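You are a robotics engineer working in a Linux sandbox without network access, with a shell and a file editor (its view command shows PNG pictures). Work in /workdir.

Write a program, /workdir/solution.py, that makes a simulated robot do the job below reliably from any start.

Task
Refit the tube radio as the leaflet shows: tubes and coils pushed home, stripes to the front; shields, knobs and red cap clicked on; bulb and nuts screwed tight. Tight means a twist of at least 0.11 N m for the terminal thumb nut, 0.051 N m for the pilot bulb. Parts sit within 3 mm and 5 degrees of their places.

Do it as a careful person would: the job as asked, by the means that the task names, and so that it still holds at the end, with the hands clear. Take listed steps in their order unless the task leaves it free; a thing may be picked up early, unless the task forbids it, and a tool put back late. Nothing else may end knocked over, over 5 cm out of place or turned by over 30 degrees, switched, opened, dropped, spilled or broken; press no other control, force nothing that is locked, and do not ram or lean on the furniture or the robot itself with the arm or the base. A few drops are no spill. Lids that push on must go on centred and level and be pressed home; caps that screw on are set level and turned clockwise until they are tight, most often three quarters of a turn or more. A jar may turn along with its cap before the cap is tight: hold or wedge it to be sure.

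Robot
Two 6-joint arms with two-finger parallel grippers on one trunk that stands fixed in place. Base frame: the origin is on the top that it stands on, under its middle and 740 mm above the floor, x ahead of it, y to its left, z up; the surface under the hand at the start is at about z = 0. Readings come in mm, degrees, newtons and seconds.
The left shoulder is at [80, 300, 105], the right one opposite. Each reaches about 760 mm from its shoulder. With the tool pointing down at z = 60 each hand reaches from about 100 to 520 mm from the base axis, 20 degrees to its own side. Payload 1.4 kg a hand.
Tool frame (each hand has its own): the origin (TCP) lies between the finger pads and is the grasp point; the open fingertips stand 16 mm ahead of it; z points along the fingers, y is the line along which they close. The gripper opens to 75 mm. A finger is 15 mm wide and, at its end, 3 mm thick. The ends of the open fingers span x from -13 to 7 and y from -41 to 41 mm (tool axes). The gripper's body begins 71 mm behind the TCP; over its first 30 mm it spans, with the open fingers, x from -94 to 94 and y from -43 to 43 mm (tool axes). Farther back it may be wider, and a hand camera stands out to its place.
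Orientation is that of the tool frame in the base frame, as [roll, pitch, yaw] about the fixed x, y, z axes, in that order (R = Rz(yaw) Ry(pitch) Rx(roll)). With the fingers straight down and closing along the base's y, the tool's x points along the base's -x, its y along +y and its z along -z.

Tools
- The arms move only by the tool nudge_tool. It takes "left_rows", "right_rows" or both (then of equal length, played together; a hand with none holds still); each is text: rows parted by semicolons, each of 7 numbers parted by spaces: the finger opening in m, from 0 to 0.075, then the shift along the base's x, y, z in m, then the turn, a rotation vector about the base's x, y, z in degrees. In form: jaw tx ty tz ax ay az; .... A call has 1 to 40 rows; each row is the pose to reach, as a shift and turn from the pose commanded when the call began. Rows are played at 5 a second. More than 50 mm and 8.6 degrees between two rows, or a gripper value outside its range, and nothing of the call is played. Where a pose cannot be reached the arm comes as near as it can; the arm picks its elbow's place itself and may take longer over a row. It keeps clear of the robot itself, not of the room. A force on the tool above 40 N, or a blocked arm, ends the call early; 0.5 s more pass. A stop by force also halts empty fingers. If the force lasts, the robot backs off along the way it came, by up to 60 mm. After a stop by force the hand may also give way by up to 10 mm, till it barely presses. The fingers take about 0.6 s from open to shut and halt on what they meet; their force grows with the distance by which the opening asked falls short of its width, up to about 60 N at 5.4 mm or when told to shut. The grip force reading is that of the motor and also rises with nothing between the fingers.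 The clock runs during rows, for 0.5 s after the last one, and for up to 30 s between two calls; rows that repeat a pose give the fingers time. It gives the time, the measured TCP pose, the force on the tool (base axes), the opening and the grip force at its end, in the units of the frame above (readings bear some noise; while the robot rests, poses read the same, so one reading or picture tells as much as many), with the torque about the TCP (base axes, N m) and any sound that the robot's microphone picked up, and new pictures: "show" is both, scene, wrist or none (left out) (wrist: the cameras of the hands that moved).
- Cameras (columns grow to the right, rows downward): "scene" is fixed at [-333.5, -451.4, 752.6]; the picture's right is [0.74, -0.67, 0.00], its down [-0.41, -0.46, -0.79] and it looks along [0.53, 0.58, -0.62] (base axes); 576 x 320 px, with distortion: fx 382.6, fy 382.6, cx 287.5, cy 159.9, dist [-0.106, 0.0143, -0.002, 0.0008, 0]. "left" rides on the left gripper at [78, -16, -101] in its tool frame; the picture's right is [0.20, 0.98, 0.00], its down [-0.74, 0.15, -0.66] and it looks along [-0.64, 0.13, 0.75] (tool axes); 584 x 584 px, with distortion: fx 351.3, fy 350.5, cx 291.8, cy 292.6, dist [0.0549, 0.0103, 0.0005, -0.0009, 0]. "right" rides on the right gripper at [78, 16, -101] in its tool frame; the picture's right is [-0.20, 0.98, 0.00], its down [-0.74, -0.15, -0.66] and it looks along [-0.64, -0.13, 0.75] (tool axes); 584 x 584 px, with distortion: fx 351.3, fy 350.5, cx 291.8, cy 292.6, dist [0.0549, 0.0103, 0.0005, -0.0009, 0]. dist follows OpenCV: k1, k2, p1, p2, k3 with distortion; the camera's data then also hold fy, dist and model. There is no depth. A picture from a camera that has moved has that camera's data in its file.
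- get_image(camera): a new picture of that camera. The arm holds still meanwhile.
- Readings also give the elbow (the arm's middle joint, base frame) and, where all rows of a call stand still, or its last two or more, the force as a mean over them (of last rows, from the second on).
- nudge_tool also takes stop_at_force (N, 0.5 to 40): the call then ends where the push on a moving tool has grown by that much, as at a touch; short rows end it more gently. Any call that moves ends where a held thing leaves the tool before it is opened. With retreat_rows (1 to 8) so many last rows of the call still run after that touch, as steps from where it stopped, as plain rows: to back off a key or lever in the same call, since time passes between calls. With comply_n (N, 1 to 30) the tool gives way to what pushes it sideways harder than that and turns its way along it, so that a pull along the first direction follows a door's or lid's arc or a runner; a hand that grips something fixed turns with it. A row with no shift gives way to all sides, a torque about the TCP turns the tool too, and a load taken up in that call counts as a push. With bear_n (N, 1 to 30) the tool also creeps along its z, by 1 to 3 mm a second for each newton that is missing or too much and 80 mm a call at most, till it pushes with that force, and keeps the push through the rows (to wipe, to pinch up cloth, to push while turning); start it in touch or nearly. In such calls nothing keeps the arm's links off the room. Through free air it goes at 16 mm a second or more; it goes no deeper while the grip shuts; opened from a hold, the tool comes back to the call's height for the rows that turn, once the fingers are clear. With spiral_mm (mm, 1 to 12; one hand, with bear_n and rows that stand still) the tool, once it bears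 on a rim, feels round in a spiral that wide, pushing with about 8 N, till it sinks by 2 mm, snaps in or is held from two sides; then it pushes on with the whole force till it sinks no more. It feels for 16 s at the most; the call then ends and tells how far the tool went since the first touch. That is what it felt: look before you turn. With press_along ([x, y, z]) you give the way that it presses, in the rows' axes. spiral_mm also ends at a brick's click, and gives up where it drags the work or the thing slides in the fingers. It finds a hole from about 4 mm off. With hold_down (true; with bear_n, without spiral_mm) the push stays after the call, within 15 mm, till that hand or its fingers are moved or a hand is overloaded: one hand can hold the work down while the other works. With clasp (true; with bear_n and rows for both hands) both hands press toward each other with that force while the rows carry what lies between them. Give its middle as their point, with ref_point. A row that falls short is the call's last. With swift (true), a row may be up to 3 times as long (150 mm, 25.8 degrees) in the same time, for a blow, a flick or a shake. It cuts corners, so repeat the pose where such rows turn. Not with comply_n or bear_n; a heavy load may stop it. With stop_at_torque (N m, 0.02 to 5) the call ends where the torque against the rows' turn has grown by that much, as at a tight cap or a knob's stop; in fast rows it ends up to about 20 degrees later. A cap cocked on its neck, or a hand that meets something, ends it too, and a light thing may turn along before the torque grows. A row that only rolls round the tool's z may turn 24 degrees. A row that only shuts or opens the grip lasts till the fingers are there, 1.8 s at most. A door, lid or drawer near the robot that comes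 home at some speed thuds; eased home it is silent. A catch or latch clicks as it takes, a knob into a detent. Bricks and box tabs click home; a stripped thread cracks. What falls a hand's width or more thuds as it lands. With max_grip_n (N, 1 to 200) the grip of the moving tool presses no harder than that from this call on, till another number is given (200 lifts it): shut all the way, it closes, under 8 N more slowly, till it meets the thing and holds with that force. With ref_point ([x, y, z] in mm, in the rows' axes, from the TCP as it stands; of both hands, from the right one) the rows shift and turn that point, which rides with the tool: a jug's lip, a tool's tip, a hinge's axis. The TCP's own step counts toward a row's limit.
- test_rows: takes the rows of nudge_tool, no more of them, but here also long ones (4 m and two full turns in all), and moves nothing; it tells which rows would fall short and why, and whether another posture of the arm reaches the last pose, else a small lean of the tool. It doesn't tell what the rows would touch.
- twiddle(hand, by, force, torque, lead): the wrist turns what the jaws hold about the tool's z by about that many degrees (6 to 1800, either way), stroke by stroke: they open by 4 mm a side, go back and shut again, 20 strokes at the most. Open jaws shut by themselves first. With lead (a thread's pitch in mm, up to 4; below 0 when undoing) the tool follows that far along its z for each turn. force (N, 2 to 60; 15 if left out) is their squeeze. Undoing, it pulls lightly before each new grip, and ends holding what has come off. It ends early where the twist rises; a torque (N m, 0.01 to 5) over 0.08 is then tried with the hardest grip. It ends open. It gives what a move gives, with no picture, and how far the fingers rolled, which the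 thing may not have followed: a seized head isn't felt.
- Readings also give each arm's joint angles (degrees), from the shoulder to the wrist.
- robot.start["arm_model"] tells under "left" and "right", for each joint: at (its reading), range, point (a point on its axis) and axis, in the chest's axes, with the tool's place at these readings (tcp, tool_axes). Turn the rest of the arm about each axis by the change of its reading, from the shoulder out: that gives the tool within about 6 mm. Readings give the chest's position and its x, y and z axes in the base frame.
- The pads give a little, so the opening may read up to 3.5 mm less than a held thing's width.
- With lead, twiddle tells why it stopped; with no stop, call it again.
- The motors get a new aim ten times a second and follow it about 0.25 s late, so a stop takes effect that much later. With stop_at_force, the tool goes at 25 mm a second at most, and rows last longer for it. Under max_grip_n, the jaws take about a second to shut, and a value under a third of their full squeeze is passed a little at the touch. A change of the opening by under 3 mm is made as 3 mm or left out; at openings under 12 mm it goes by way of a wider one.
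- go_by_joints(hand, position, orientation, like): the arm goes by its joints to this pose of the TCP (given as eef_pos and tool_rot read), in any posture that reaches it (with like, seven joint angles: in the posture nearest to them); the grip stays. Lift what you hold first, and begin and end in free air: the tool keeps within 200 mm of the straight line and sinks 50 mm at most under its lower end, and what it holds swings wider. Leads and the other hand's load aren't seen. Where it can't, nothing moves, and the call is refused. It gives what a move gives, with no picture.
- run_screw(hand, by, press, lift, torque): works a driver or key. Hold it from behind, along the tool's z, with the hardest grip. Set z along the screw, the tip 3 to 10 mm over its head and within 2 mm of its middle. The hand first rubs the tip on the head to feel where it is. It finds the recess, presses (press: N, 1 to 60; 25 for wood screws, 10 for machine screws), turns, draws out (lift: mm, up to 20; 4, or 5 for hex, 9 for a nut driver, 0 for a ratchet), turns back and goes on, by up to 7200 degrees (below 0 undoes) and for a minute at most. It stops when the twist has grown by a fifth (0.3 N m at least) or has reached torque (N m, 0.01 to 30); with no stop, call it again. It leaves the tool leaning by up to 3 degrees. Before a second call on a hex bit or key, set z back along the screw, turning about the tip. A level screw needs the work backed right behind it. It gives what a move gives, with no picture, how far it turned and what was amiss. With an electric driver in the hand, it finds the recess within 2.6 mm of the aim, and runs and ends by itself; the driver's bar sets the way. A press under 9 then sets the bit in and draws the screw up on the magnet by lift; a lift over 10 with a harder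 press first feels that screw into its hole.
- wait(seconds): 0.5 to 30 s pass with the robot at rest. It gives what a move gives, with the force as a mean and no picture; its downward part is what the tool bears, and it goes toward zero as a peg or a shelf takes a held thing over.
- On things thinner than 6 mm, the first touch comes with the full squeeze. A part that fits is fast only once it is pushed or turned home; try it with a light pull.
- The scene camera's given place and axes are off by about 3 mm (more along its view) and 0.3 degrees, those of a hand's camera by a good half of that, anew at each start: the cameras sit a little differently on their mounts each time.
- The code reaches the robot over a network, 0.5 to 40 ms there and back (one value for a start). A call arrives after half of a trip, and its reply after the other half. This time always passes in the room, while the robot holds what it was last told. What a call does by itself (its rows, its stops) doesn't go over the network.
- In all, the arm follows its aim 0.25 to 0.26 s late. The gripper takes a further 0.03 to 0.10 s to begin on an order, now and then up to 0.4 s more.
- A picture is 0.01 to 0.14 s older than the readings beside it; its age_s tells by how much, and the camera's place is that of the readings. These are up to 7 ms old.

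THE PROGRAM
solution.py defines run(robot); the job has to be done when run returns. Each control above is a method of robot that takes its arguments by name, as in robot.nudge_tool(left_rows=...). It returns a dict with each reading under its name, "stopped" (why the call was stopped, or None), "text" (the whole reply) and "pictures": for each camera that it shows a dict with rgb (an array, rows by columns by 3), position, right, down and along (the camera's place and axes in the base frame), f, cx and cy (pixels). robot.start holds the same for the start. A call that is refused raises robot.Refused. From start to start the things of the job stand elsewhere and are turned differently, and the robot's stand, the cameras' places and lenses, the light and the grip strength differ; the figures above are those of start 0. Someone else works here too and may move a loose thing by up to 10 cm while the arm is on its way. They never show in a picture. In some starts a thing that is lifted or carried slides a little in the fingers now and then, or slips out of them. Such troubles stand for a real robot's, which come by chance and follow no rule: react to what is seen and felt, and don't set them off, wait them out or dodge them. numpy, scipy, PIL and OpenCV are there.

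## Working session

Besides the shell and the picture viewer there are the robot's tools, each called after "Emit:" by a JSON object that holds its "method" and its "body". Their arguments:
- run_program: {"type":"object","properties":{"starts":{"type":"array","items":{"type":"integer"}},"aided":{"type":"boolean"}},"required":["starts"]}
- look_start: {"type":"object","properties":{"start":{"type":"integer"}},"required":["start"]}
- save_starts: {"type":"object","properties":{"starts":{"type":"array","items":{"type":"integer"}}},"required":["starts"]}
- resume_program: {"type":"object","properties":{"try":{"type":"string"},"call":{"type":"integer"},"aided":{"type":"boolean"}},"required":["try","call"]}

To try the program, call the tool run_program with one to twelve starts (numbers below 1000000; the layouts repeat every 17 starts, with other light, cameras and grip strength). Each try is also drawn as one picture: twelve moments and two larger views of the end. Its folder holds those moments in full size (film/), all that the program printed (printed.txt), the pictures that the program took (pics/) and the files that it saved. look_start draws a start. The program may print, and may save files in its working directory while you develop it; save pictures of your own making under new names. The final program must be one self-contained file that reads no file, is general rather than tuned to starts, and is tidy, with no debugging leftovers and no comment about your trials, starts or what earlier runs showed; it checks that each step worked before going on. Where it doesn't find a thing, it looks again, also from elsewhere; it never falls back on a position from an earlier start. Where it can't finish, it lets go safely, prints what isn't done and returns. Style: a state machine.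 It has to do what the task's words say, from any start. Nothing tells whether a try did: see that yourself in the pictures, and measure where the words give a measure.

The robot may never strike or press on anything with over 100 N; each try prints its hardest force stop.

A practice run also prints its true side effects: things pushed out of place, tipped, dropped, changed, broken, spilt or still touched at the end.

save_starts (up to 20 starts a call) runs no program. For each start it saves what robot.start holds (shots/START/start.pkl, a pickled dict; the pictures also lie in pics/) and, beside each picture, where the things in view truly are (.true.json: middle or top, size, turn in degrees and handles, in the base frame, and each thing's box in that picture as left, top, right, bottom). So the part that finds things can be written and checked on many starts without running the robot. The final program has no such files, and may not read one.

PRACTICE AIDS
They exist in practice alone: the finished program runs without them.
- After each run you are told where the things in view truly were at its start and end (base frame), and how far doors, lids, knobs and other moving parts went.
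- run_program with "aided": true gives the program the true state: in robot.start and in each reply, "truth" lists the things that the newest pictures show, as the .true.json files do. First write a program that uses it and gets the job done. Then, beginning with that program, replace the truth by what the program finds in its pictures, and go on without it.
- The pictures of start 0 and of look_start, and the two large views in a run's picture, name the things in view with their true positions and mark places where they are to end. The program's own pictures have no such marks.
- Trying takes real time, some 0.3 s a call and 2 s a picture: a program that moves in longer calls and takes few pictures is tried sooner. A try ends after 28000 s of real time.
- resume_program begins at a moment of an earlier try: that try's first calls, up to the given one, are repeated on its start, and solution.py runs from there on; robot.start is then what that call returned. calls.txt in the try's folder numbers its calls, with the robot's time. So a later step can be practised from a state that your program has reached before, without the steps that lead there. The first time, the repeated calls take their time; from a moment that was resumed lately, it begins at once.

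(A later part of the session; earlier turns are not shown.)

```bash
cd /workdir; cat src/35_room.py src/40_vision.py src/42_plate.py
```

```text
# --------------------------------------------------------------------------------- obstacles

ROOMY = 25.0  # a clearance beyond which nothing is gained


class Block:
    """A box between two corners of a frame, its upright edges rounded."""

    def __init__(self, frame, low, high, rounding=0.0):
        self.frame = frame @ pose(np.add(low, high) / 2)
        self.half, self.rounding = np.subtract(high, low) / 2, rounding
        self.span = np.abs(self.frame[:3, :3]) @ self.half

    def distance(self, points):
        def corner(a, b):
            return np.hypot(np.maximum(a, 0), np.maximum(b, 0)) + np.minimum(np.maximum(a, b), 0)
        local = np.abs((points - self.frame[:3, 3]) @ self.frame[:3, :3]) - self.half
        x, y, z = np.moveaxis(local, -1, 0)
        return corner(corner(x + self.rounding, y + self.rounding) - self.rounding, z)


def column(frame, radius, low, high):
    return Block(frame, (-radius, -radius, low), (radius, radius, high), radius)


def clearance(spheres, blocks, enough=ROOMY):
    """The least gap to the blocks for each set of spheres (..., spheres, x y z radius)."""
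    flat = spheres.reshape(-1, 4)
    gaps = np.full(len(flat), enough)
    low, high = (flat[:, :3].T - flat[:, 3] - enough).copy(), (flat[:, :3].T + flat[:, 3] + enough).copy()
    lowest, highest = low.min(1, initial=np.inf), high.max(1, initial=-np.inf)
    for block in blocks:
        first, last = block.frame[:3, 3] - block.span, block.frame[:3, 3] + block.span
        if (lowest < last).all() and (highest > first).all():
            near = np.flatnonzero(((low < last[:, None]) & (high > first[:, None])).all(0))
            gaps[near] = np.minimum(gaps[near], block.distance(flat[near, :3]) - flat[near, 3])
    return gaps.reshape(spheres.shape[:-1]).min(-1)


def gaps_at(points, blocks, enough=ROOMY):
    return clearance(np.insert(points, 3, 0, -1)[..., None, :], blocks, enough)


def moved_spheres(frames, spheres):
    spheres = np.asarray(spheres, float)
    centres = spheres[:, :3] @ np.swapaxes(frames[..., :3, :3], -1, -2) + frames[..., None, :3, 3]
    return np.concatenate([centres, np.broadcast_to(spheres[:, 3:], centres.shape[:-1] + (1,))], -1)


def finger_section(depth):
    """Back edge, front edge and thickness of a finger at some z of the tool."""
    return np.interp(depth, [-52, -38, -22, 15.5], [-92, -60, -40, -7]), 7.0, 6.9 - depth / 4


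@lru_cache(None)
def hand_spheres(hand, jaw):
    spheres = []
    for depth in (13.8, 9, 3, -4, -13, -24, -37, -53):
        back, front, thick = finger_section(depth)
        count = 2 + int((front - back - thick) / max(14, 1.1 * thick))
        spheres += [(x, side * (jaw + thick) / 2, depth, thick / 2) for side in (-1, 1)
                    for x in np.linspace(back + thick / 2, front - thick / 2 + 0.5, count)]
    spheres += [(x, y, -80, 17) for x in (-82, -56, -30, -4) for y in (-30, 0, 30)]
    spheres += [(-44, 0, z, 35) for z in (-110, -145, -180)] + [(-82, 0, -104, 19)]
    camera = np.array([83, -17.5 if hand == 'left' else 17.5, -107, 18])
    spheres += [camera, *np.linspace((-15, 0, -122, 13), camera * [1, 1, 1, 0.6], 5)[1:4]]
    return np.array(spheres, float)


LINK_SPHERES = {1: [(0, 0, z, 38) for z in (120, 170, 215, 264)],
                2: [(x, 0, 58, 38) for x in (55, 105, 155, 200, 245)],
                3: [(48, 0, -28, 36), (68, 0, -74, 38)]}


@lru_cache(None)
def stand_blocks():
    """The mast of the fixed camera and the feet of the arms."""
    blocks = [column(pose(), 51, 0, 52), Block(pose(), (-36, -36, 0), (36, 36, 80)),
              column(pose(), 28, 0, 115), column(pose((0, 0, 90), rot(1, -21)), 26, 0, 600)]
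    for foot in pose([shoulder * (1, 1, 0) for shoulder in SHOULDER.values()]):
        blocks += [column(foot, 56, 0, 140), Block(foot, (-42, -106, 0), (42, 106, 18))]
    return blocks


@lru_cache(None)
def keep_out(hand):
    """Roughly where the robot will not take a hand, going by its own readings."""
    blocks = [column(pose(), 60, 0, 92), column(pose((0, 0, 90), rot(1, -21)), 38, 0, 600)]
    for name, shoulder in SHOULDER.items():
        foot, more = pose(shoulder * (1, 1, 0)), 20 * (name != hand)
        half = np.array([39, 116, 59]) + more
        blocks += [column(foot, 54 + more, 0, 105 + 2 * more), Block(foot, -half, half)]
    return blocks


def chassis_blocks(frame):
    blocks = [Block(frame, (-107, -180, -PLATE_HEIGHT), (103, 180, 0)),
              Block(frame, (38, -163, 0), (94, -87, 57))]
    for kind, place in STEPS:
        if kind.post:
            blocks.append(column(frame @ pose((*place, 0)), kind.post, 0, kind.entry))
    return blocks


def unknown_blocks(chassis):
    """The room to keep out of before the things on the table are known."""
    return [Block(pose(), (-200, -1100, 0), (900, 1100, 100)), Block(pose(), (480, -1100, 0), (900, 1100, 180)),
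            Block(chassis, (-600, 190, 0), (600, 1400, 75)), Block(chassis, (-600, -1400, 0), (600, -190, 75))]
# ---------------------------------------------------------------------------------- pictures

def camera_pose(data):
    axes = np.array([data['right'], data['down'], data['along']], float).T
    return pose(data['position'], Rotation.from_matrix(axes).as_matrix())


def white_balance(pictures):
    """Gains that give the table its usual green in one camera's pictures."""
    pixels = np.concatenate([rgb[::4, ::4].reshape(-1, 3) for rgb in pictures]).astype(float)
    red, green, blue = pixels.T
    table = (green ** 2 > 1.3 * red * blue) & (green > np.maximum(red, blue)) & (green > 50)
    return TABLE_GREEN / np.median(pixels[table], 0) if table.sum() > 200 else np.ones(3)


class View:
    """A picture of a hand camera, with the colour classes of all that the hand leaves free."""

    def __init__(self, data, model, joints, width, gains):
        self.model, self.joints, self.width = model, joints, width
        self.focus, self.centre = np.array([data['f'], data['fy']]), np.array([data['cx'], data['cy']])
        self.distortion, self.rgb = data['dist'], data['rgb']
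        self.place()
        self.classify(gains)

    def place(self):
        self.camera = self.model.tool(self.joints) @ self.model.mount()
        self.eye = self.camera[:3, 3]

    def classify(self, gains):
        smooth = cv2.GaussianBlur(self.rgb.astype(np.float32), (0, 0), 0.7) * np.float32(gains)
        white = np.float32(255 * min(gains))  # keeps glare free of a tint
        hsv = cv2.cvtColor(np.minimum(smooth, white), cv2.COLOR_RGB2HSV)
        hsv[..., 0] = (hsv[..., 0] + 60) % 360 - 60
        self.classes = np.full(hsv.shape[:2], bits('any'), np.uint16)
        for name, ranges in COLOURS.items():
            self.classes[cv2.inRange(hsv, *np.array(ranges, float).T.copy()) > 0] |= bits(name)
        hulls = [list(itertools.product((-95, 10), (-70, 70), (-90, -58)))]
        for side in (-1, 1):
            hulls.append([(x, side * (self.width / 2 + y), depth) for depth in (16, -22, -38, -52, -68)
                          for x in finger_section(depth)[:2] for y in (0, finger_section(depth)[2])])
        for hull in hulls:
            seen = placed(inverse(self.model.mount()), hull)
            corners = cv2.convexHull(np.int32(seen[:, :2] / seen[:, 2:] * self.focus + self.centre))
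            cv2.fillConvexPoly(self.classes, corners, 0)
            cv2.polylines(self.classes, [corners], True, 0, 5)

    def project(self, points):
        seen = (points - self.eye) @ self.camera[:3, :3]
        flat = np.clip(seen[..., :2] / np.maximum(seen[..., 2:], 1e-3), -2, 2)
        square = np.sum(flat ** 2, -1, keepdims=True)
        k1, k2, p1, p2 = self.distortion[:4]
        scale = 1 + square * (k1 + k2 * square) + 2 * flat @ [[p2], [p1]]
        return (flat * scale + square * (p2, p1)) * self.focus + self.centre

    def classes_at(self, pixels):
        """Zero where a pixel is outside the picture or shows the hand."""
        column, row = np.moveaxis(np.rint(pixels).astype(int), -1, 0)
        rows, columns = self.classes.shape
        inside = (row >= 0) & (row < rows) & (column >= 0) & (column < columns)
        return self.classes[row * inside, column * inside] * inside

    def sees(self, points, blocks):
        seen = self.classes_at(self.project(points)) > 0
        seen[seen] = in_sight(points[seen], self.eye, blocks)
        return seen

    def edges(self, frame, contour, reach):
        """Seek the edge across each contour point, up to reach pixels away.

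        Gives how each point moves with a twist of the frame and with the contour's growth, how
        far off its edge is, and how sure that edge is.
        """
        points, tangents, outward, inner, outer = contour
        points = placed(frame, points)
        pixels = self.project(points)
        slope = np.stack([self.project(points + step) - pixels for step in np.eye(3) / 100], -1) * 100
        normal = unit(turned(slope @ frame[:3, :3], tangents))[:, ::-1] * (1, -1)
        normal *= np.sign(np.sum(normal * turned(slope @ frame[:3, :3], outward), -1))[:, None]
        offsets = np.arange(-reach - 2.5, reach + 2.6, 0.5)
        across = np.float32(pixels[:, None] + offsets[:, None] * normal[:, None])
        colours = cv2.remap(self.rgb, across, None, cv2.INTER_CUBIC).astype(float)
        classes = self.classes_at(across)
        step = length(colours[:, 7:-3] + colours[:, 6:-4] - colours[:, 4:-6] - colours[:, 3:-7])
        before, after = classes[:, :-10], classes[:, 10:]
        fits = (before & inner[:, None] > 0) * 0.7 + 0.3
        fits *= ((after & outer[:, None] > 0) & (after & inner[:, None] == 0)) * 0.5 + 0.5
        peaks = (step >= np.roll(step, 1, 1)) & (step >= np.roll(step, -1, 1))
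        peaks[:, [0, -1]] = False
        sure = peaks * fits * step / (step + 30) * (before > 0) * (after > 0)
        best = np.argmax(sure * (1 - 0.3 * np.abs(offsets[5:-5]) / reach), 1)
        low, top, high = (step[np.arange(len(best)), (best + i) % step.shape[1]] for i in (-1, 0, 1))
        miss = offsets[best + 5] + 0.25 * (high - low) / np.maximum(2 * top - high - low, 1e-3)
        shift, lever = np.einsum('ni,nij->nj', normal, slope), points - frame[:3, 3]
        change = np.c_[shift, np.radians(np.cross(lever, shift)), np.sum(lever * shift, 1)]
        seen = (classes[:, len(offsets) // 2 - 5] > 0) & (classes[:, len(offsets) // 2 + 5] > 0)
        return change[seen], miss[seen], sure[np.arange(len(best)), best][seen]


def in_sight(points, eyes, blocks):
    """Whether no block stands between points and eyes."""
    shares = np.linspace(0.14, 0.9, 24 if blocks else 1)[:, None] ** 2
    rays = points[..., None, :] + (eyes - points)[..., None, :] * shares
    return clearance(np.insert(rays, 3, 0, -1), blocks, 0.1) > 0


@dataclass
class Match:
    frame: np.ndarray
    covariance: np.ndarray
    found: float  # contour points that have their edge
    share: float  # ... as a share of those in view


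def match_edges(views, contour_of, frame, spread, reaches, noise=1.0, start=np.zeros(6)):
    """Move a frame till its contour lies on the edges of the pictures.

    The columns of spread are the twists by which the frame may be off, one deviation each.
    The contour's size may be a little off too, and blur may swell it.
    """
    spread = np.c_[spread, np.zeros((6, 2))]
    state = np.linalg.lstsq(spread, start, rcond=None)[0]
    for reach in reaches:
        now = twisted(frame, spread @ state)
        contours = [(view, contour_of(now, view)) for view in views]
        edges = [view.edges(now, contour, reach) for view, contour in contours if len(contour[0])]
        if not edges:
            return Match(frame, spread @ spread.T, 0, 0)
        change, miss, sure = (np.concatenate(column) for column in zip(*edges))
        change = np.c_[change[:, :6] @ spread[:, :-2], 0.012 * change[:, 6], np.full(len(miss), 0.5)]
        step, state[-2:] = np.zeros_like(state), 0
        for scale in np.geomspace(reach, max(0.9, reach / 4), 5):
            weight = sure / (1 + ((miss - change @ step) / scale) ** 2) ** 2 / noise ** 2
            normal = change.T * weight @ change + np.eye(len(state))
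            step = np.linalg.solve(normal, change.T @ (weight * miss) - state)
        state = state + step
    found = np.sum(np.minimum(1, 2.5 * sure) * (np.abs(miss - change @ step) < 1.2))
    return Match(twisted(frame, spread @ state), spread @ np.linalg.solve(normal, spread.T),
                 found, found / max(len(miss), 1))


def agreement(view, points, colours):
    """For each point: 1 if it shows one of its colours, -1 if another, 0 if it is not seen."""
    classes = view.classes_at(view.project(points))
    return (classes & colours > 0) * 2.0 - (classes > 0)


def search(score, frame, spread, rounds=4, count=600):
    """The best of many random frames round the given one, closing in round by round."""
    random = np.random.default_rng(0)
    best = np.zeros(spread.shape[1])
    for scale in 1.3 * 0.55 ** np.arange(rounds):
        states = best + scale * random.normal(size=(count, len(best))) * (np.arange(count) > 0)[:, None]
        twists = states @ spread.T
        frames = pose(frame[:3, 3] + twists[:, :3], from_rotvec(twists[:, 3:]) @ frame[:3, :3])
        scores = score(frames) - 0.002 * np.sum(states ** 2, 1)
        best = states[np.argmax(scores)]
    return twisted(frame, spread @ best)
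# ------------------------------------------------------------------ the print on the chassis

DISCS = (('red', -4, 140), ('dark', -4, 70), ('yellow', -4, 0), ('dark', -4, -70),
         ('blue', -4, -140), ('brown', 64, 130), ('brown', 64, 55), ('white', 64, -25))


@lru_cache(None)
def plate_contour():
    contours = []
    for colour, x, y in DISCS:
        if colour != 'dark':
            contours.append(circle(21.3, 0, colour, 'grey', 60, (x, y)))
        arrow = np.array([(x - 22.2, y, 0), (x - 28.2, y + 3.5, 0), (x - 28.2, y - 3.5, 0)])
        contours += [stroke(a, b, a + b - 2 * arrow.mean(0), 'white', 'grey', 3)
                     for a, b in zip(arrow, np.roll(arrow, 1, 0))]
    return joined(contours)


def plate_score(views, frames):
    """How well the coloured discs are where these frames of the chassis would have them."""
    spots = np.concatenate([ring(13, 0, np.arange(0, 360, 90)) + (x, y, 0) for _, x, y in DISCS])
    colours = np.repeat([bits(colour) for colour, _, _ in DISCS], 4)
    points = spots @ np.swapaxes(frames[:, :3, :3], 1, 2) + frames[:, None, :3, 3]
    return sum(np.maximum(agreement(view, points, colours), -0.3).mean(1) for view in views)


def find_chassis(views):
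    x, y, yaw = np.mgrid[180:520:12, -500:500:12, -24:25:8].reshape(3, -1)
    frames = pose(np.c_[x, y, np.full(len(x), PLATE_HEIGHT)], rot(2, yaw))
    scores = np.max([plate_score([view], frames) for view in views], 0) - np.abs(yaw) / 100
    return frames[np.argmax(scores)] if scores.max() > 0.25 else None


def match_plate(view, chassis, blocks):
    """Where the camera must be, to judge by the plate's print."""
    spread = np.linalg.cholesky(view.model.doubt(view.joints))
    plate = inverse(view.camera) @ chassis
    contour = plate_contour()
    points, tangents, outward, *colours = only(
        contour, in_sight(placed(chassis, contour[0]), view.eye, blocks))
    contour = (placed(plate, points), tangents @ plate[:3, :3].T, outward @ plate[:3, :3].T, *colours)
    start, reaches = np.zeros(6), (5, 3, 2)
    if length(length(spread) * [1, 1, 1, 4, 4, 4]) > 2.5:
        rough = search(lambda frames: plate_score([view], frames @ plate), view.camera, spread, 5, 1500)
        start, reaches = twist_between(view.camera, rough), (20, 12, 8) + reaches
    match = match_edges([view], lambda *_: contour, view.camera, spread * 3, reaches, start=start)
    match.frame = view.camera @ inverse(match.frame) @ view.camera
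    return match


def learn_from_plate(view, chassis, blocks):
    """Improve an arm's calibration by one picture of the plate, if enough of it shows."""
    match = match_plate(view, chassis, blocks)
    if match.found > 60 and match.share > 0.6:
        view.model.learn(view.joints, match.frame, match.covariance)
        view.place()


def find_table(views):
    """The least x and y, and the greatest, of the green table."""
    x, y = np.arange(-200, 1200, 10), np.arange(-1400, 1400, 10)
    spots = np.stack(np.broadcast_arrays(x[:, None], y, 0), -1)
    green = sum(np.maximum(agreement(view, spots, bits('table')), -0.5) for view in views) > 0
    green = ndimage.label(ndimage.binary_opening(green, np.ones((3, 3))))[0]
    sizes = np.bincount(green.ravel())
    green = (green > 0) & (sizes[green] > 250)
    (front, back), (right, left) = x[green.sum(1) > 8][[0, -1]], y[green.sum(0) > 8][[0, -1]]
    return np.array([(min(front, -30), min(right, -395)), (back, max(left, 395))])


def table_walls(table, margin):
    """Blocks that begin a margin beyond the table, and one behind the robot."""
    (front, right), (back, left) = table
    return [Block(pose(), (back + margin, -2000, -500), (2000, 2000, 1500)),
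            Block(pose(), (120, max(left + margin, 420), -500), (2000, 2000, 1500)),
            Block(pose(), (120, -2000, -500), (2000, min(right - margin, -420), 1500)),
            Block(pose(), (-2000, -2000, -500), (front - 35, 2000, 200))]
```

```bash
cd /workdir; cat src/44_finding.py src/65_bench.py
```

```text
# ------------------------------------------------------------------ finding things in pictures

def on_table(shift, turn, height=0.0, tilt=0.0):
    """The spread of a thing that rests on something level."""
    spread = np.diag([shift, shift, height, tilt, tilt, turn])
    return spread[:, spread.any(0)]


def spotted(frames, points):
    """The same points in each of many frames."""
    return points @ np.swapaxes(frames[:, :3, :3], 1, 2) + frames[:, None, :3, 3]


def find_leaflet(views, chassis):
    """The block taken by the sheet that leans back behind the chassis; None if it does not show."""
    def sheet(y, up):
        return np.stack(np.broadcast_arrays(0.45 * up, y, 0.89 * up), -1).reshape(-1, 3)

    along, up, ends = np.linspace(-195, 195, 9), np.arange(15, 150, 25), np.array([[-1], [1]])
    paper = np.r_[sheet(along, 10), sheet(ends * 200, up)]
    table = np.r_[sheet(along, 0) - (10, 0, 0), sheet(ends * 222, up)]
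    colours = np.repeat([bits(LIGHT), bits('table wood')], [len(paper), len(table)])
    behind = placed(chassis, sheet(1.5 * along, 60) + (180, 0, -PLATE_HEIGHT))
    blocks = chassis_blocks(chassis)[:2]
    views = sorted(views, key=lambda view: -view.sees(behind, blocks).sum() / length(view.eye - behind[4]))[:12]

    def score(frames):
        points = spotted(frames, np.r_[paper, table])
        return np.tanh(sum(agreement(view, points, colours) * view.sees(points, blocks) for view in views) / 3).mean(1)

    def contour(frame, view):
        edges = joined([stroke(*sheet(ends * 210, 0), -UP, LIGHT, 'table', 60)]
                       + [stroke(*sheet(y, np.array([0, 280])), (0, y, 0), LIGHT, 'any', 30) for y in (-210, 210)])
        return only(edges, in_sight(placed(frame, edges[0]), view.eye, blocks))

    frames = np.array([search(score, chassis @ pose((x, 0, -PLATE_HEIGHT)), on_table(1, 1) * (15, 70, 5), 5, 200)
                       for x in (125, 160, 195, 230)])
    scores = score(frames)
    if scores.max() < 0.3:
        return None
    frame = match_edges(views, contour, frames[np.argmax(scores)], on_table(8, 2), (10, 6, 4), 4).frame
    return Block(frame @ pose(axes=rot(1, 26)), (-2, -213, 0), (150, 213, 300))


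def colour_share(views, points, colours, far=700, blocks=()):
    """The share of the pictures in which each point has one of its colours; NaN if none shows it."""
    votes, seen = np.zeros((2, *points.shape[:-1]))
    for view in views:
        weight = np.maximum(1 - length(points - view.eye) / far, 0) ** 2
        classes = view.classes_at(view.project(points))
        if blocks:
            classes *= view.sees(points, blocks)
        votes += weight * (classes & colours > 0)
        seen += weight * (classes > 0)
    return votes / np.where(seen > 0.03, seen, np.nan)


def table_grid(table, step, place=(0, 0), radius=np.inf):
    low, high = np.clip(np.add.outer((-radius, radius), place[:2]), table[0] + (10, 20), table[1] - 20)
    return np.dstack(np.mgrid[low[0]:high[0] + 2 * step:step, low[1]:high[1] + 2 * step:step, :1])


def boxes_round(mask, grid, least, height):
    """A block over each patch of a mask that covers at least so many square mm."""
    labels, count = ndimage.label(mask)
    step, blocks = grid[1, 0, 0] - grid[0, 0, 0], []
    for patch in (grid[labels == label + 1] for label in range(count)):
        if len(patch) * step ** 2 >= least:
            middle, size, turn = cv2.minAreaRect(np.float32(patch[:, :2]))
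            half = (np.array(size) + step) / 2
            blocks.append(Block(pose((*middle, 0), rot(2, turn)), (*-half, 0), (*half, height)))
    return blocks


def find_holders(views, table):
    grid = table_grid(table, 4)
    wood = colour_share(views, grid + HOLDER_HEIGHT * UP, bits('wood')) > 0.4
    wood = ndimage.binary_closing(ndimage.binary_opening(wood), iterations=4)
    wood &= colour_share(views, grid + HOLDER_HEIGHT * UP, bits('table')) < 0.25
    return boxes_round(ndimage.binary_opening(ndimage.binary_fill_holes(wood), np.ones((2, 2))),
                       grid, 4000, HOLDER_HEIGHT)


def fit_holder(views, rough, blocks):
    """A snug block in place of a holder's rough one, if its edges show."""
    half = min(HOLDER_SIZES / 2, key=lambda half: length(half - rough.half[:2]))
    corners = np.c_[half * [(1, 1), (-1, 1), (-1, -1), (1, -1)], np.zeros(4)]

    def contour(frame, view):
        eye, sides = placed(inverse(frame), view.eye), []
        for a, b in zip(corners, np.roll(corners, 1, 0)):
            lift = HOLDER_HEIGHT * UP * ((eye - a) @ (a + b) < 0)
            sides.append(stroke(a + lift, b + lift, a + b, 'wood brown brass', 'table', int(length(a - b) / 5)))
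        sides = joined(sides)
        return only(sides, in_sight(placed(frame, sides[0]), view.eye, blocks))

    views = best_views(views, rough.frame[:3, 3] + HOLDER_HEIGHT * UP, 70, blocks)
    match = match_edges(views, contour, shifted(rough.frame, -rough.half * UP), on_table(4, 2), (12, 8, 4, 3), 4)
    if match.share < 0.25 or length(half - rough.half[:2]) > 25:
        return rough
    return Block(match.frame, (*-half - 1, 0), (*half + 1, HOLDER_HEIGHT))


def find_clutter(views, table, blocks):
    """Blocks over all else that is tall and covers a good piece of the table."""
    grid = table_grid(table, 8)
    low = colour_share(views, grid, bits('table'), 1000) < 0.45
    low[low] = gaps_at(grid[low], blocks) > 20
    tall = low.copy()
    for height, most in ((0, 0.45), (60, 0.85)):
        tall[tall] = colour_share(views, grid[tall] + height * UP, bits('table'), 1000, blocks) < most
    broad = ndimage.binary_opening(tall, np.hypot(*np.ogrid[-3:4, -3:4]) < 3.3)
    tall = ndimage.binary_dilation(broad, iterations=6, mask=low)
    return boxes_round(ndimage.binary_dilation(tall, iterations=3), grid, 1500, 195)


def best_views(views, point, size, blocks, count=4):
    """Near pictures that show a point and its surroundings, from differing directions."""
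    around = point + np.r_[ring(size, 0, np.arange(0, 360, 90)), [(0, 0, 0), (0, 0, size)]]
    views = [view for view in views if length(view.eye - point) < 560 and view.classes_at(view.project(point))]
    worth = np.array([view.sees(around, blocks).mean() ** 3 * 300 / length(view.eye - point) for view in views])
    rays, chosen = unit(np.reshape([view.eye for view in views], (-1, 3)) - point), []
    while len(chosen) < count and worth.max(initial=0) > 0.15:
        best = np.argmax(worth)
        chosen.append(views[best])
        worth *= np.minimum(angle_between(rays, rays[best]) / 35, 1)
    return chosen


def likeness(kind, frames, views):
    """From 0 to 1: how well the colours in and round each frame suit a part of this kind."""
    points, normals, colours, weights = kind.looks(frames[-1]).skin
    points, normals = spotted(frames, points), normals @ np.swapaxes(frames[:, :3, :3], 1, 2)
    sums = np.zeros((4, len(frames)))
    for view in views:
        facing = np.sum(normals * unit(view.eye - points), -1)
        inside, outside = (view.classes_at(view.project(points + reach * normals))
                           for reach in (0, 2.5 + kind.radius / 6))
        face = weights * np.maximum(facing - 0.15, 0) * (inside > 0)
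        rim = weights * np.maximum(0.4 - np.abs(facing), 0) * (outside > 0)
        apart = 0.5 * (outside & colours == 0) + 0.5 * (outside & bits('table wood') > 0)
        sums += [terms.sum(1) for terms in (face * (inside & colours > 0), face, rim * apart, rim)]
    sums[1::2] += weights.sum() * np.array([[0.01], [0.002]])
    return sums[0] / sums[1] * (0.2 + 0.8 * sums[2] / sums[3])


def match_part(kind, frame, views, spread, reaches, blocks=(), start=np.zeros(6)):
    """Fit a part by its edges; the turns of the spread and the first twist are about its middle."""
    def contour(centred, view):
        points, *rest = kind.looks(frame).contour(placed(inverse(centred), view.eye) + kind.middle)
        points = points - kind.middle
        return only((points, *rest), in_sight(placed(centred, points), view.eye, blocks))
    match = match_edges(views, contour, frame @ pose(kind.middle), spread, reaches, start=start)
    match.frame = match.frame @ pose(-kind.middle)
    return match


def find_stripe(kind, frame, views, blocks):
    """The frame turned so that its stripe is where the pictures show or hide it, and whether
    it shows."""
    colours, top = kind.stripe
    radius, angles = kind.corners[1, 0], np.arange(180, 540)
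    points = placed(frame, ring(radius, np.linspace(3, top - 2, 7)[:, None], angles))
    normals = ring(1, 0, angles) @ frame[:3, :3].T
    width = int(np.degrees(4 / radius))
    contrast, seen = np.zeros((2, 360))
    for view in views:
        facing = np.median(np.sum(normals * unit(view.eye - points), -1) * view.sees(points, blocks), 0)
        green = cv2.remap(view.rgb[..., 1], np.float32(view.project(points)), None, cv2.INTER_LINEAR)
        shade = ndimage.uniform_filter1d(np.log(green + 8.0), width // 2 | 1, mode='wrap')
        shade *= 1 if colours == LIGHT else -1
        flanks = np.maximum(np.roll(shade, width, 1), np.roll(shade, -width, 1))
        contrast = np.maximum(contrast, np.median(shade - flanks, 0) * (facing > 0.35))
        seen += facing > 0.5
    if contrast.max() < 0.3:
        hidden = np.argmin(ndimage.gaussian_filter1d(seen, 40, mode='wrap'))
        return frame @ pose(axes=rot(2, hidden * (seen[0] > 0))), False
    frame = frame @ pose(axes=rot(2, np.argmax(contrast)))
    sides = joined([stroke((-radius, y, 1), (-radius, y, top - 1), (0, y, 0), colours, 'any', 10) for y in (-2, 2)])
    spread = np.r_[0, 0, 0, 2 * frame[:3, 2]][:, None]
    return match_edges(views[-1:], lambda *_: sides, frame, spread, (3, 2)).frame, True


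def sureness(kind, frame, views, blocks):
    """From 0 to 1: how well a part in this frame suits the pictures' colours and edges."""
    edges = [match_part(kind, frame, [view], on_table(1.5, 1, 1), (4, 2), blocks).share for view in views]
    return np.sqrt(likeness(kind, frame[None], views)[0]) * np.mean(edges)


def closer_fit(kind, frame, views, blocks, shift):
    """The best frame near the given one for a part at rest."""
    back, lying = pose(-kind.middle), abs(frame[2, 2]) < 0.7
    frame = search(lambda frames: likeness(kind, frames @ back, views), frame @ pose(kind.middle),
                   on_table(shift, 10 * lying), 3, 40) @ back
    reaches = (13, 9, 6, 3) if lying and kind.length > 50 else (6, 3)
    return match_part(kind, frame, views, on_table(3, 5 * lying), reaches, blocks).frame


def usualness(kind, frames):
    """Parts are seldom upside down, and tubes seldom lie. A nut looks much the same either way up."""
    return np.where(frames[..., 2, 2] < (0.7 if kind.glass else -0.7), 0.97 if kind is NUT else 0.7, 1)


def has_room(kind, frames, blocks):
    return clearance(moved_spheres(frames, kind.spheres()[bool(kind.pins):]), blocks) > -12


def covered_spots(views, grid, holders, height):
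    """The grid laid over the table and the holders; NaN where nothing shows this high over them."""
    spots, ground = grid.astype(float), np.full(grid.shape[:2], bits('table'))
    for holder in holders:
        over = holder.distance(grid + UP) < 0
        spots[over, 2], ground[over] = HOLDER_HEIGHT, bits('table wood')
    return np.where(colour_share(views, spots + height * UP, ground)[..., None] < 0.55, spots, np.nan)


def guesses(kinds, views, spots, blocks):
    """Rough frames of parts that rest on a grid of spots 4 mm apart."""
    covered = np.isfinite(spots[..., 0])
    covered[covered] = gaps_at(spots[covered] + 7 * UP, blocks) > 4
    depth = ndimage.distance_transform_edt(covered) * 4 * bool(kinds)
    cells = np.argwhere(depth > 5)
    for tile in np.unique(cells // 12, axis=0):
        inside = cells[(cells // 12 == tile).all(1)]
        places, depths = spots[tuple(inside.T)], depth[tuple(inside.T)]
        seeing = best_views(views, places[np.argmax(depths)] + 15 * UP, 14, blocks)
        for kind in kinds if seeing else ():
            tried = places[(inside % (1 + (kind.radius > 10)) == 0).all(1) & (depths > kind.radius / 3)]
            upright, lying, inverted = kind.rests
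            sunk = tried - kind.pins * UP * (tried[:, 2:] == HOLDER_HEIGHT)
            for frames in (pose(sunk) @ upright, pose(tried)[:, None] @ [inverted, *SPINS[::3] @ lying]):
                frames = frames.reshape(-1, 4, 4)
                middles = spotted(frames, kind.middle[None])[:, 0]
                frames = frames[colour_share(seeing, middles, np.bitwise_or.reduce(kind.colours)) > 0.2]
                frames = frames[has_room(kind, frames, blocks)]
                if len(frames):
                    scores = likeness(kind, frames, seeing) * usualness(kind, frames)
                    yield Part(kind, frames[np.argmax(scores)], scores.max())


def refined(part, views, blocks):
    """A part fitted anew to the pictures; one that is easily mistaken is tried both ways round."""
    kind, seeing = part.kind, best_views(views, part.middle, part.kind.radius, blocks)
    axis = UP if part.lying else np.array([1, 0, 0])
    for turn in (0, 180)[:bool(seeing) * (1 + (part.lying or kind.squat or kind is SHIELD))]:
        start = twisted(part.frame @ pose(kind.middle), np.r_[0, 0, 0, turn * axis]) @ pose(-kind.middle)
        found = closer_fit(kind, start, seeing, blocks, kind.radius / 4)
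        judges = best_views(seeing, placed(found, kind.middle), kind.radius, blocks)
        if judges and has_room(kind, found, blocks):
            trust = usualness(kind, found) * (1 - 0.25 / len(judges) ** 2)
            yield Part(kind, found, trust * sureness(kind, found, judges, blocks))


def sightings(kinds, views, spots, blocks):
    """Likely parts of these kinds; several may claim the same place."""
    rough = sorted(guesses(kinds, views, spots, blocks), key=lambda guess: -guess.sureness)
    for kind in kinds:
        for guess in [guess for guess in rough if guess.kind is kind and guess.sureness > 0.15][:30]:
            yield from refined(guess, views, blocks)
# --------------------------------------------------------------------------------- the bench

class Bench:
    """What is known about the things on the table, and the moves that serve to find it out."""

    def __init__(self, robot):
        self.arms = [Arm(robot, hand) for hand in SHOULDER]
        self.chassis = self.table = None
        self.fixtures, self.holders, self.clutter, self.walls, self.unexplored = [], [], [], [], []
        self.parts, self.phantoms, self.views = [], [], []
        self.strays = set()  # kinds that may have fallen, any way up and also on the chassis

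    def other(self, arm):
        return self.arms[arm is self.arms[0]]

    def blocks(self, arm=None, *without):
        """All that stands about; for an arm that moves, also the other arm and the unknown."""
        blocks = stand_blocks() + self.fixtures + self.holders + self.clutter + self.walls
        if arm:
            blocks += self.other(arm).blocks() + self.unexplored
        return blocks + [part.block() for part in self.parts if part not in without]

    def loose(self, kind=None):
        return [part for part in self.parts if not part.step and kind in (None, part.kind)]

    def missing(self):
        return Counter(kind for kind, _ in STEPS) - Counter(part.kind for part in self.parts)

    def bears(self, part):
        """Whether a part is far enough from the table's edges to rest there."""
        return np.min([part.middle[:2] - self.table[0], self.table[1] - part.middle[:2]]) > part.kind.radius / 2

    # Moving and looking.

    def in_the_open(self, arm, joints):
        return np.all(arm.room(joints, self.blocks(arm), arm.width) > (18, 14, 45), -1)

    def park(self, arm):
        if np.abs(arm.joints - arm.parked).max() > 5:
            arm.travel(arm.parked, self.blocks(arm))

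    def go(self, arm, joints, *without):
        """Move one arm through the air, with the other out of its way."""
        self.park(self.other(arm))
        arm.travel(np.asarray(joints, float), self.blocks(arm, *without))

    def look_at(self, target, direction=UP, distances=(170, 210, 260, 330), part=None):
        """One more picture of a place, from near this direction and unlike the last one."""
        options = []
        for arm in self.arms:
            joints, eyes = arm.outlooks(target, distances)
            joints, eyes = only((joints, eyes), self.in_the_open(arm, joints))
            rays = unit(eyes - target)
            solid = [block for block in self.blocks(arm, part) if block not in self.unexplored]
            costs = (angle_between(rays, unit(direction)) + length(eyes - target) / 5
                     + np.abs(joints - arm.joints).max(1) / 8)
            for point in target + ring(12, 0, np.arange(0, 360, 90)):
                costs += 25 * ~in_sight(point, eyes, solid)
            for view in self.views[-1:] if part else ():
                costs += 2 * np.maximum(35 - angle_between(rays, unit(view.eye - target)), 0)
            options += [(costs[i], arm, joints[i]) for i in np.argsort(costs)[:20:8]]
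        for _, arm, joints in sorted(options, key=lambda option: option[0]):
            try:
                self.go(arm, joints)
            except Trouble as trouble:
                print(f'Looking from elsewhere, as {trouble}.')
                continue
            self.views.append(arm.look())
            return self.views[-1]
        return None

    # The survey.

    def find_radio(self):
        for arm in self.arms:
            if arm.tool[2, 3] < 180:
                with suppress(NoWay):
                    arm.travel(np.minimum(arm.joints - (0, 14, 4, 0, 0, 0), JOINT_HIGH), self.blocks(arm))
            self.park(arm)
        for posture in ((-22, 9, -7), (-30, 6, -7), (-26, 14, -20)):
            for arm in self.arms:
                for swing in (25, -17, -60):
                    self.go(arm, (arm.side * swing, *posture, 0, 0))
                    self.views.append(arm.look())
                arm.gains = white_balance([view.rgb for view in self.views[-3:]])
                for view in self.views[-3:]:
                    view.classify(arm.gains)
            chassis = find_chassis(self.views)
            if chassis is not None:
                self.place_radio(chassis)
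                return
        raise Trouble('the radio is not to be seen')

    def place_radio(self, chassis):
        leaflet = chassis @ pose((130, 0, -PLATE_HEIGHT), rot(1, 25))
        self.chassis, self.unexplored = chassis, unknown_blocks(chassis)
        self.fixtures = [*chassis_blocks(chassis), Block(leaflet, (0, -340, 0), (100, 340, 300))]
        self.measure_table(-130)

    def measure_table(self, margin):
        """Keep the arms over the table, and park them as far outward as it allows."""
        for view in self.views:
            view.place()
        self.table = find_table(self.views)
        self.walls = table_walls(self.table, margin)
        for arm in self.arms:
            postures = np.array([arm.raised([arm.side * swing, 0, 0, 0, 0, 0]) for swing in range(0, 61, 5)])
            arm.parked = postures[max(0, np.sum(arm.room(postures, self.walls, 75)[:, 0] > 18) - 1)]

    def calibrate(self, arm, wanted=12):
        """Look at the plate from the postures that tell most about the arm."""
        outlooks = [arm.outlooks(placed(self.chassis, (10, y, 0)), (200, 270)) for y in (-70, 0, 70)]
        joints, eyes = joined(outlooks)
        joints = np.random.default_rng(0).permutation(joints[eyes[:, 2] > 190])[:2000]
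        joints = joints[self.in_the_open(arm, joints)][:300]
        for _ in range(2 * wanted):
            if len(arm.model.sightings) >= wanted or not len(joints):
                break
            gain = np.linalg.slogdet(arm.model.doubt(joints))[1]
            if not arm.model.sightings:
                gain = -(arm.model.tool(joints) @ arm.model.mount())[:, 2, 2] * 5
            best = joints[np.argmax(gain + 9 * arm.model.holds_for(joints) - np.abs(joints - arm.joints).max(1) / 150)]
            joints = joints[length(joints - best) > 25]
            with suppress(NoWay):
                self.go(arm, best)
                self.views.append(arm.look())
                learn_from_plate(self.views[-1], self.chassis, self.fixtures[1:])
        if len(arm.model.sightings) < 4:
            raise Trouble(f'the {arm.hand} camera cannot make out the plate')

    def anchor(self):
        """The radio's first place was rough; move it to where the calibrated arms have it."""
        models = [arm.model for arm in self.arms if arm.model.sightings]
        read, true = joined([model.landmarks() for model in models])
        turn = Rotation.align_vectors(read - read.mean(0), true - true.mean(0))[0].as_matrix()
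        change = pose(read.mean(0) - turn @ true.mean(0), turn)
        for model in models:
            model.move_world(change)
        self.place_radio(change @ self.chassis)

    def explore(self):
        """Look over all the table within reach, and find what stands and lies on it."""
        self.unexplored = unknown_blocks(self.chassis)
        self.parts = [part for part in self.parts if part.step]
        for arm in self.arms[::-1]:
            for radius, swings in ((470, (-45, -17, 12, 40, 68)), (230, (90, 45, 0, -45, -85))):
                for target in SHOULDER[arm.hand] * (1, 1, 0) + ring(radius, 55, np.multiply(swings, arm.side)):
                    if gaps_at(target, self.walls) > -100:
                        self.look_at(target, UP, (240, 290))
        if not self.views:
            raise Trouble('no camera gets over the table')
        self.measure_table(25)
        self.holders = find_holders(self.views, self.table)
        for holder in self.holders:
            for side in (-1, 1):
                self.look_at(holder.frame[:3, 3] + 25 * UP, np.array([-1, 0.6 * side, 1]))
        self.holders = [fit_holder(self.views, holder, self.fixtures) for holder in self.holders]
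        filled = [Block(holder.frame, -holder.half, holder.half + 100 * UP) for holder in self.holders]
        self.clutter += find_clutter(self.views, self.table, self.blocks() + filled)
        self.take_stock()
        self.unexplored = []

    # The parts.

    def take_stock(self, place=(0, 0), radius=np.inf, hunches=()):
        """Bring the list of parts in line with what the pictures show round a place."""
        blocks, known = self.blocks(None, *self.loose()), list(hunches)
        for part in self.loose():
            views = best_views(self.views, part.middle, part.kind.radius, self.blocks(None, part))
            near = length(part.middle[:2] - place[:2]) < radius
            if not (near and views) or likeness(part.kind, part.frame[None], views)[0] > 0.1:
                known.append(part)
        self.parts = [part for part in self.parts if part.step]
        grid = table_grid(self.table, 4, place, radius)
        tall, others = ([kind for kind in self.missing() if bool(kind.pins) is pins] for pins in (True, False))
        spots = covered_spots(self.views, grid, self.holders, 7)
        known += sightings(tall, self.views, spots, blocks)
        blocks += {tuple(part.middle // 15): part.block() for part in known
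                   if part.kind.pins and part.sureness > 0.5}.values()
        known += sightings(others, self.views, spots, blocks)
        for height in (30, SHIELD.height) * (SHIELD in others):
            known += sightings([SHIELD], self.views, covered_spots(self.views, grid, self.holders, height), blocks)
        plate = np.where(self.fixtures[0].distance(grid + UP)[..., None] < 0, grid + PLATE_HEIGHT * UP, np.nan)
        known += [part for part in sightings(self.strays & set(self.missing()), self.views, plate, blocks)
                  if part.sureness > 0.33]
        for surplus, least in ((False, 0.27), (True, 0.38)):
            for part in sorted(filter(self.bears, known), key=lambda part: -part.sureness):
                rivals = self.parts + [other for other in self.phantoms if part.sureness < other.sureness + 0.1]
                allowance = usualness(part.kind, part.frame) if part.kind in self.strays else 1
                if part.sureness > least * allowance and (surplus or self.missing()[part.kind]):
                    if not any(part.overlaps(other) for other in rivals):
                        self.parts.append(part)

    def seek(self, kinds, places, looks):
        """Look wherever the table has not been seen bare, near these places first."""
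        for holder in self.holders:
            if any(self.missing()[kind] and kind.pins for kind in set(kinds) - self.strays):
                self.look_at(holder.frame[:3, 3] + 25 * UP, np.array([-0.5, 0, 1]), (260, 330))
                self.take_stock(holder.frame[:3, 3], 130)
        grid, tried = table_grid(self.table, 6), []
        reach = np.min([length((grid - shoulder)[..., :2]) for shoulder in SHOULDER.values()], 0)
        away = np.min([length((grid - place)[..., :2]) for place in places], 0)
        while len(tried) < looks and any(self.missing()[kind] for kind in kinds):
            bare = colour_share(self.views, grid + 5 * UP, bits('table')) > 0.4
            depth = ndimage.distance_transform_edt(np.pad(
                ~bare & (reach < 680) & (gaps_at(grid + 9 * UP, self.blocks() + tried) > 3), 1))[1:-1, 1:-1] * 6
            if not depth.any():
                break
            wide = depth >= min(depth.max(), 10)
            spot = grid[wide][np.argmax((3 * np.minimum(depth, 60) - away)[wide])]
            tried.append(column(pose(spot), 45, 0, 20))
            if self.look_at(spot + 10 * UP, UP, (240, 290, 360)):
                self.take_stock(spot, 170)
        return not any(self.missing()[kind] for kind in kinds)

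    def inspect(self, part, trusted):
        """What close pictures show in place of a loose part; None if it is not of its kind."""
        kind, self.views = part.kind, []
        side = -part.frame[:3, 2 if part.lying else 0]
        target = part.middle if part.lying or not kind.stripe else placed(part.frame, 18 * UP)
        for direction in (side + 0.7 * UP, side + 3 * UP, 0.9 * UP - side)[:2 + (kind is SHIELD and part.lying)]:
            self.look_at(target, direction, part=part)
        self.parts.remove(part)
        before, hunches = list(self.parts), list(refined(part, self.views, self.blocks()))
        self.take_stock(part.middle, 20 + kind.radius, hunches)
        if trusted and not any(part.overlaps(other) for other in self.parts):
            self.parts.append(max(hunches, key=lambda hunch: hunch.sureness, default=part))
        if not (trusted or part.handled or kind in self.strays or kind.pins or kind is SHIELD):
            self.parts = [other for other in self.parts if other in before or other.sureness > 0.35]
        found = [new for new in self.loose(kind) if new not in before]
        return min(found, key=lambda new: length(new.middle - part.middle), default=None)

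    def seek_stripe(self, part):
        """Look round a part till its stripe shows, as far as the arms can."""
        for looks_left in (2, 1, 0):
            part.frame, part.stripe_seen = find_stripe(part.kind, part.frame, self.views, self.blocks(None, part))
            if part.stripe_seen or not looks_left:
                return
            self.look_at(placed(part.frame, 10 * UP), 0.6 * UP - part.frame[:3, 0], part=part)

    def as_seen(self, view, frame):
        """Where a frame on the chassis is to the arm that took this picture."""
        plate = match_plate(view, self.chassis, self.blocks())
        return view.camera @ inverse(plate.frame) @ frame if plate.share > 0.5 else frame

    def gauge(self, part, home, view):
        """How far a part stands out of its place; None if the picture does not show it there."""
        home = self.as_seen(view, home)
        blocks = [block for block in self.blocks() if length((block.frame - home)[:2, 3]) > 8]
        spread = on_table(0.4, 0, 2, 0.5)
        matches = [match_part(part.kind, shifted(home, height * UP), [view], spread, (5, 3, 2), blocks)
                   for height in np.arange(0, part.kind.gap, 3)]
        best = max(matches, key=lambda match: match.share)
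        shows = best.share > 0.3 and likeness(part.kind, best.frame[None], [view])[0] > 0.12
        return best.frame[2, 3] - home[2, 3] if shows else None
```

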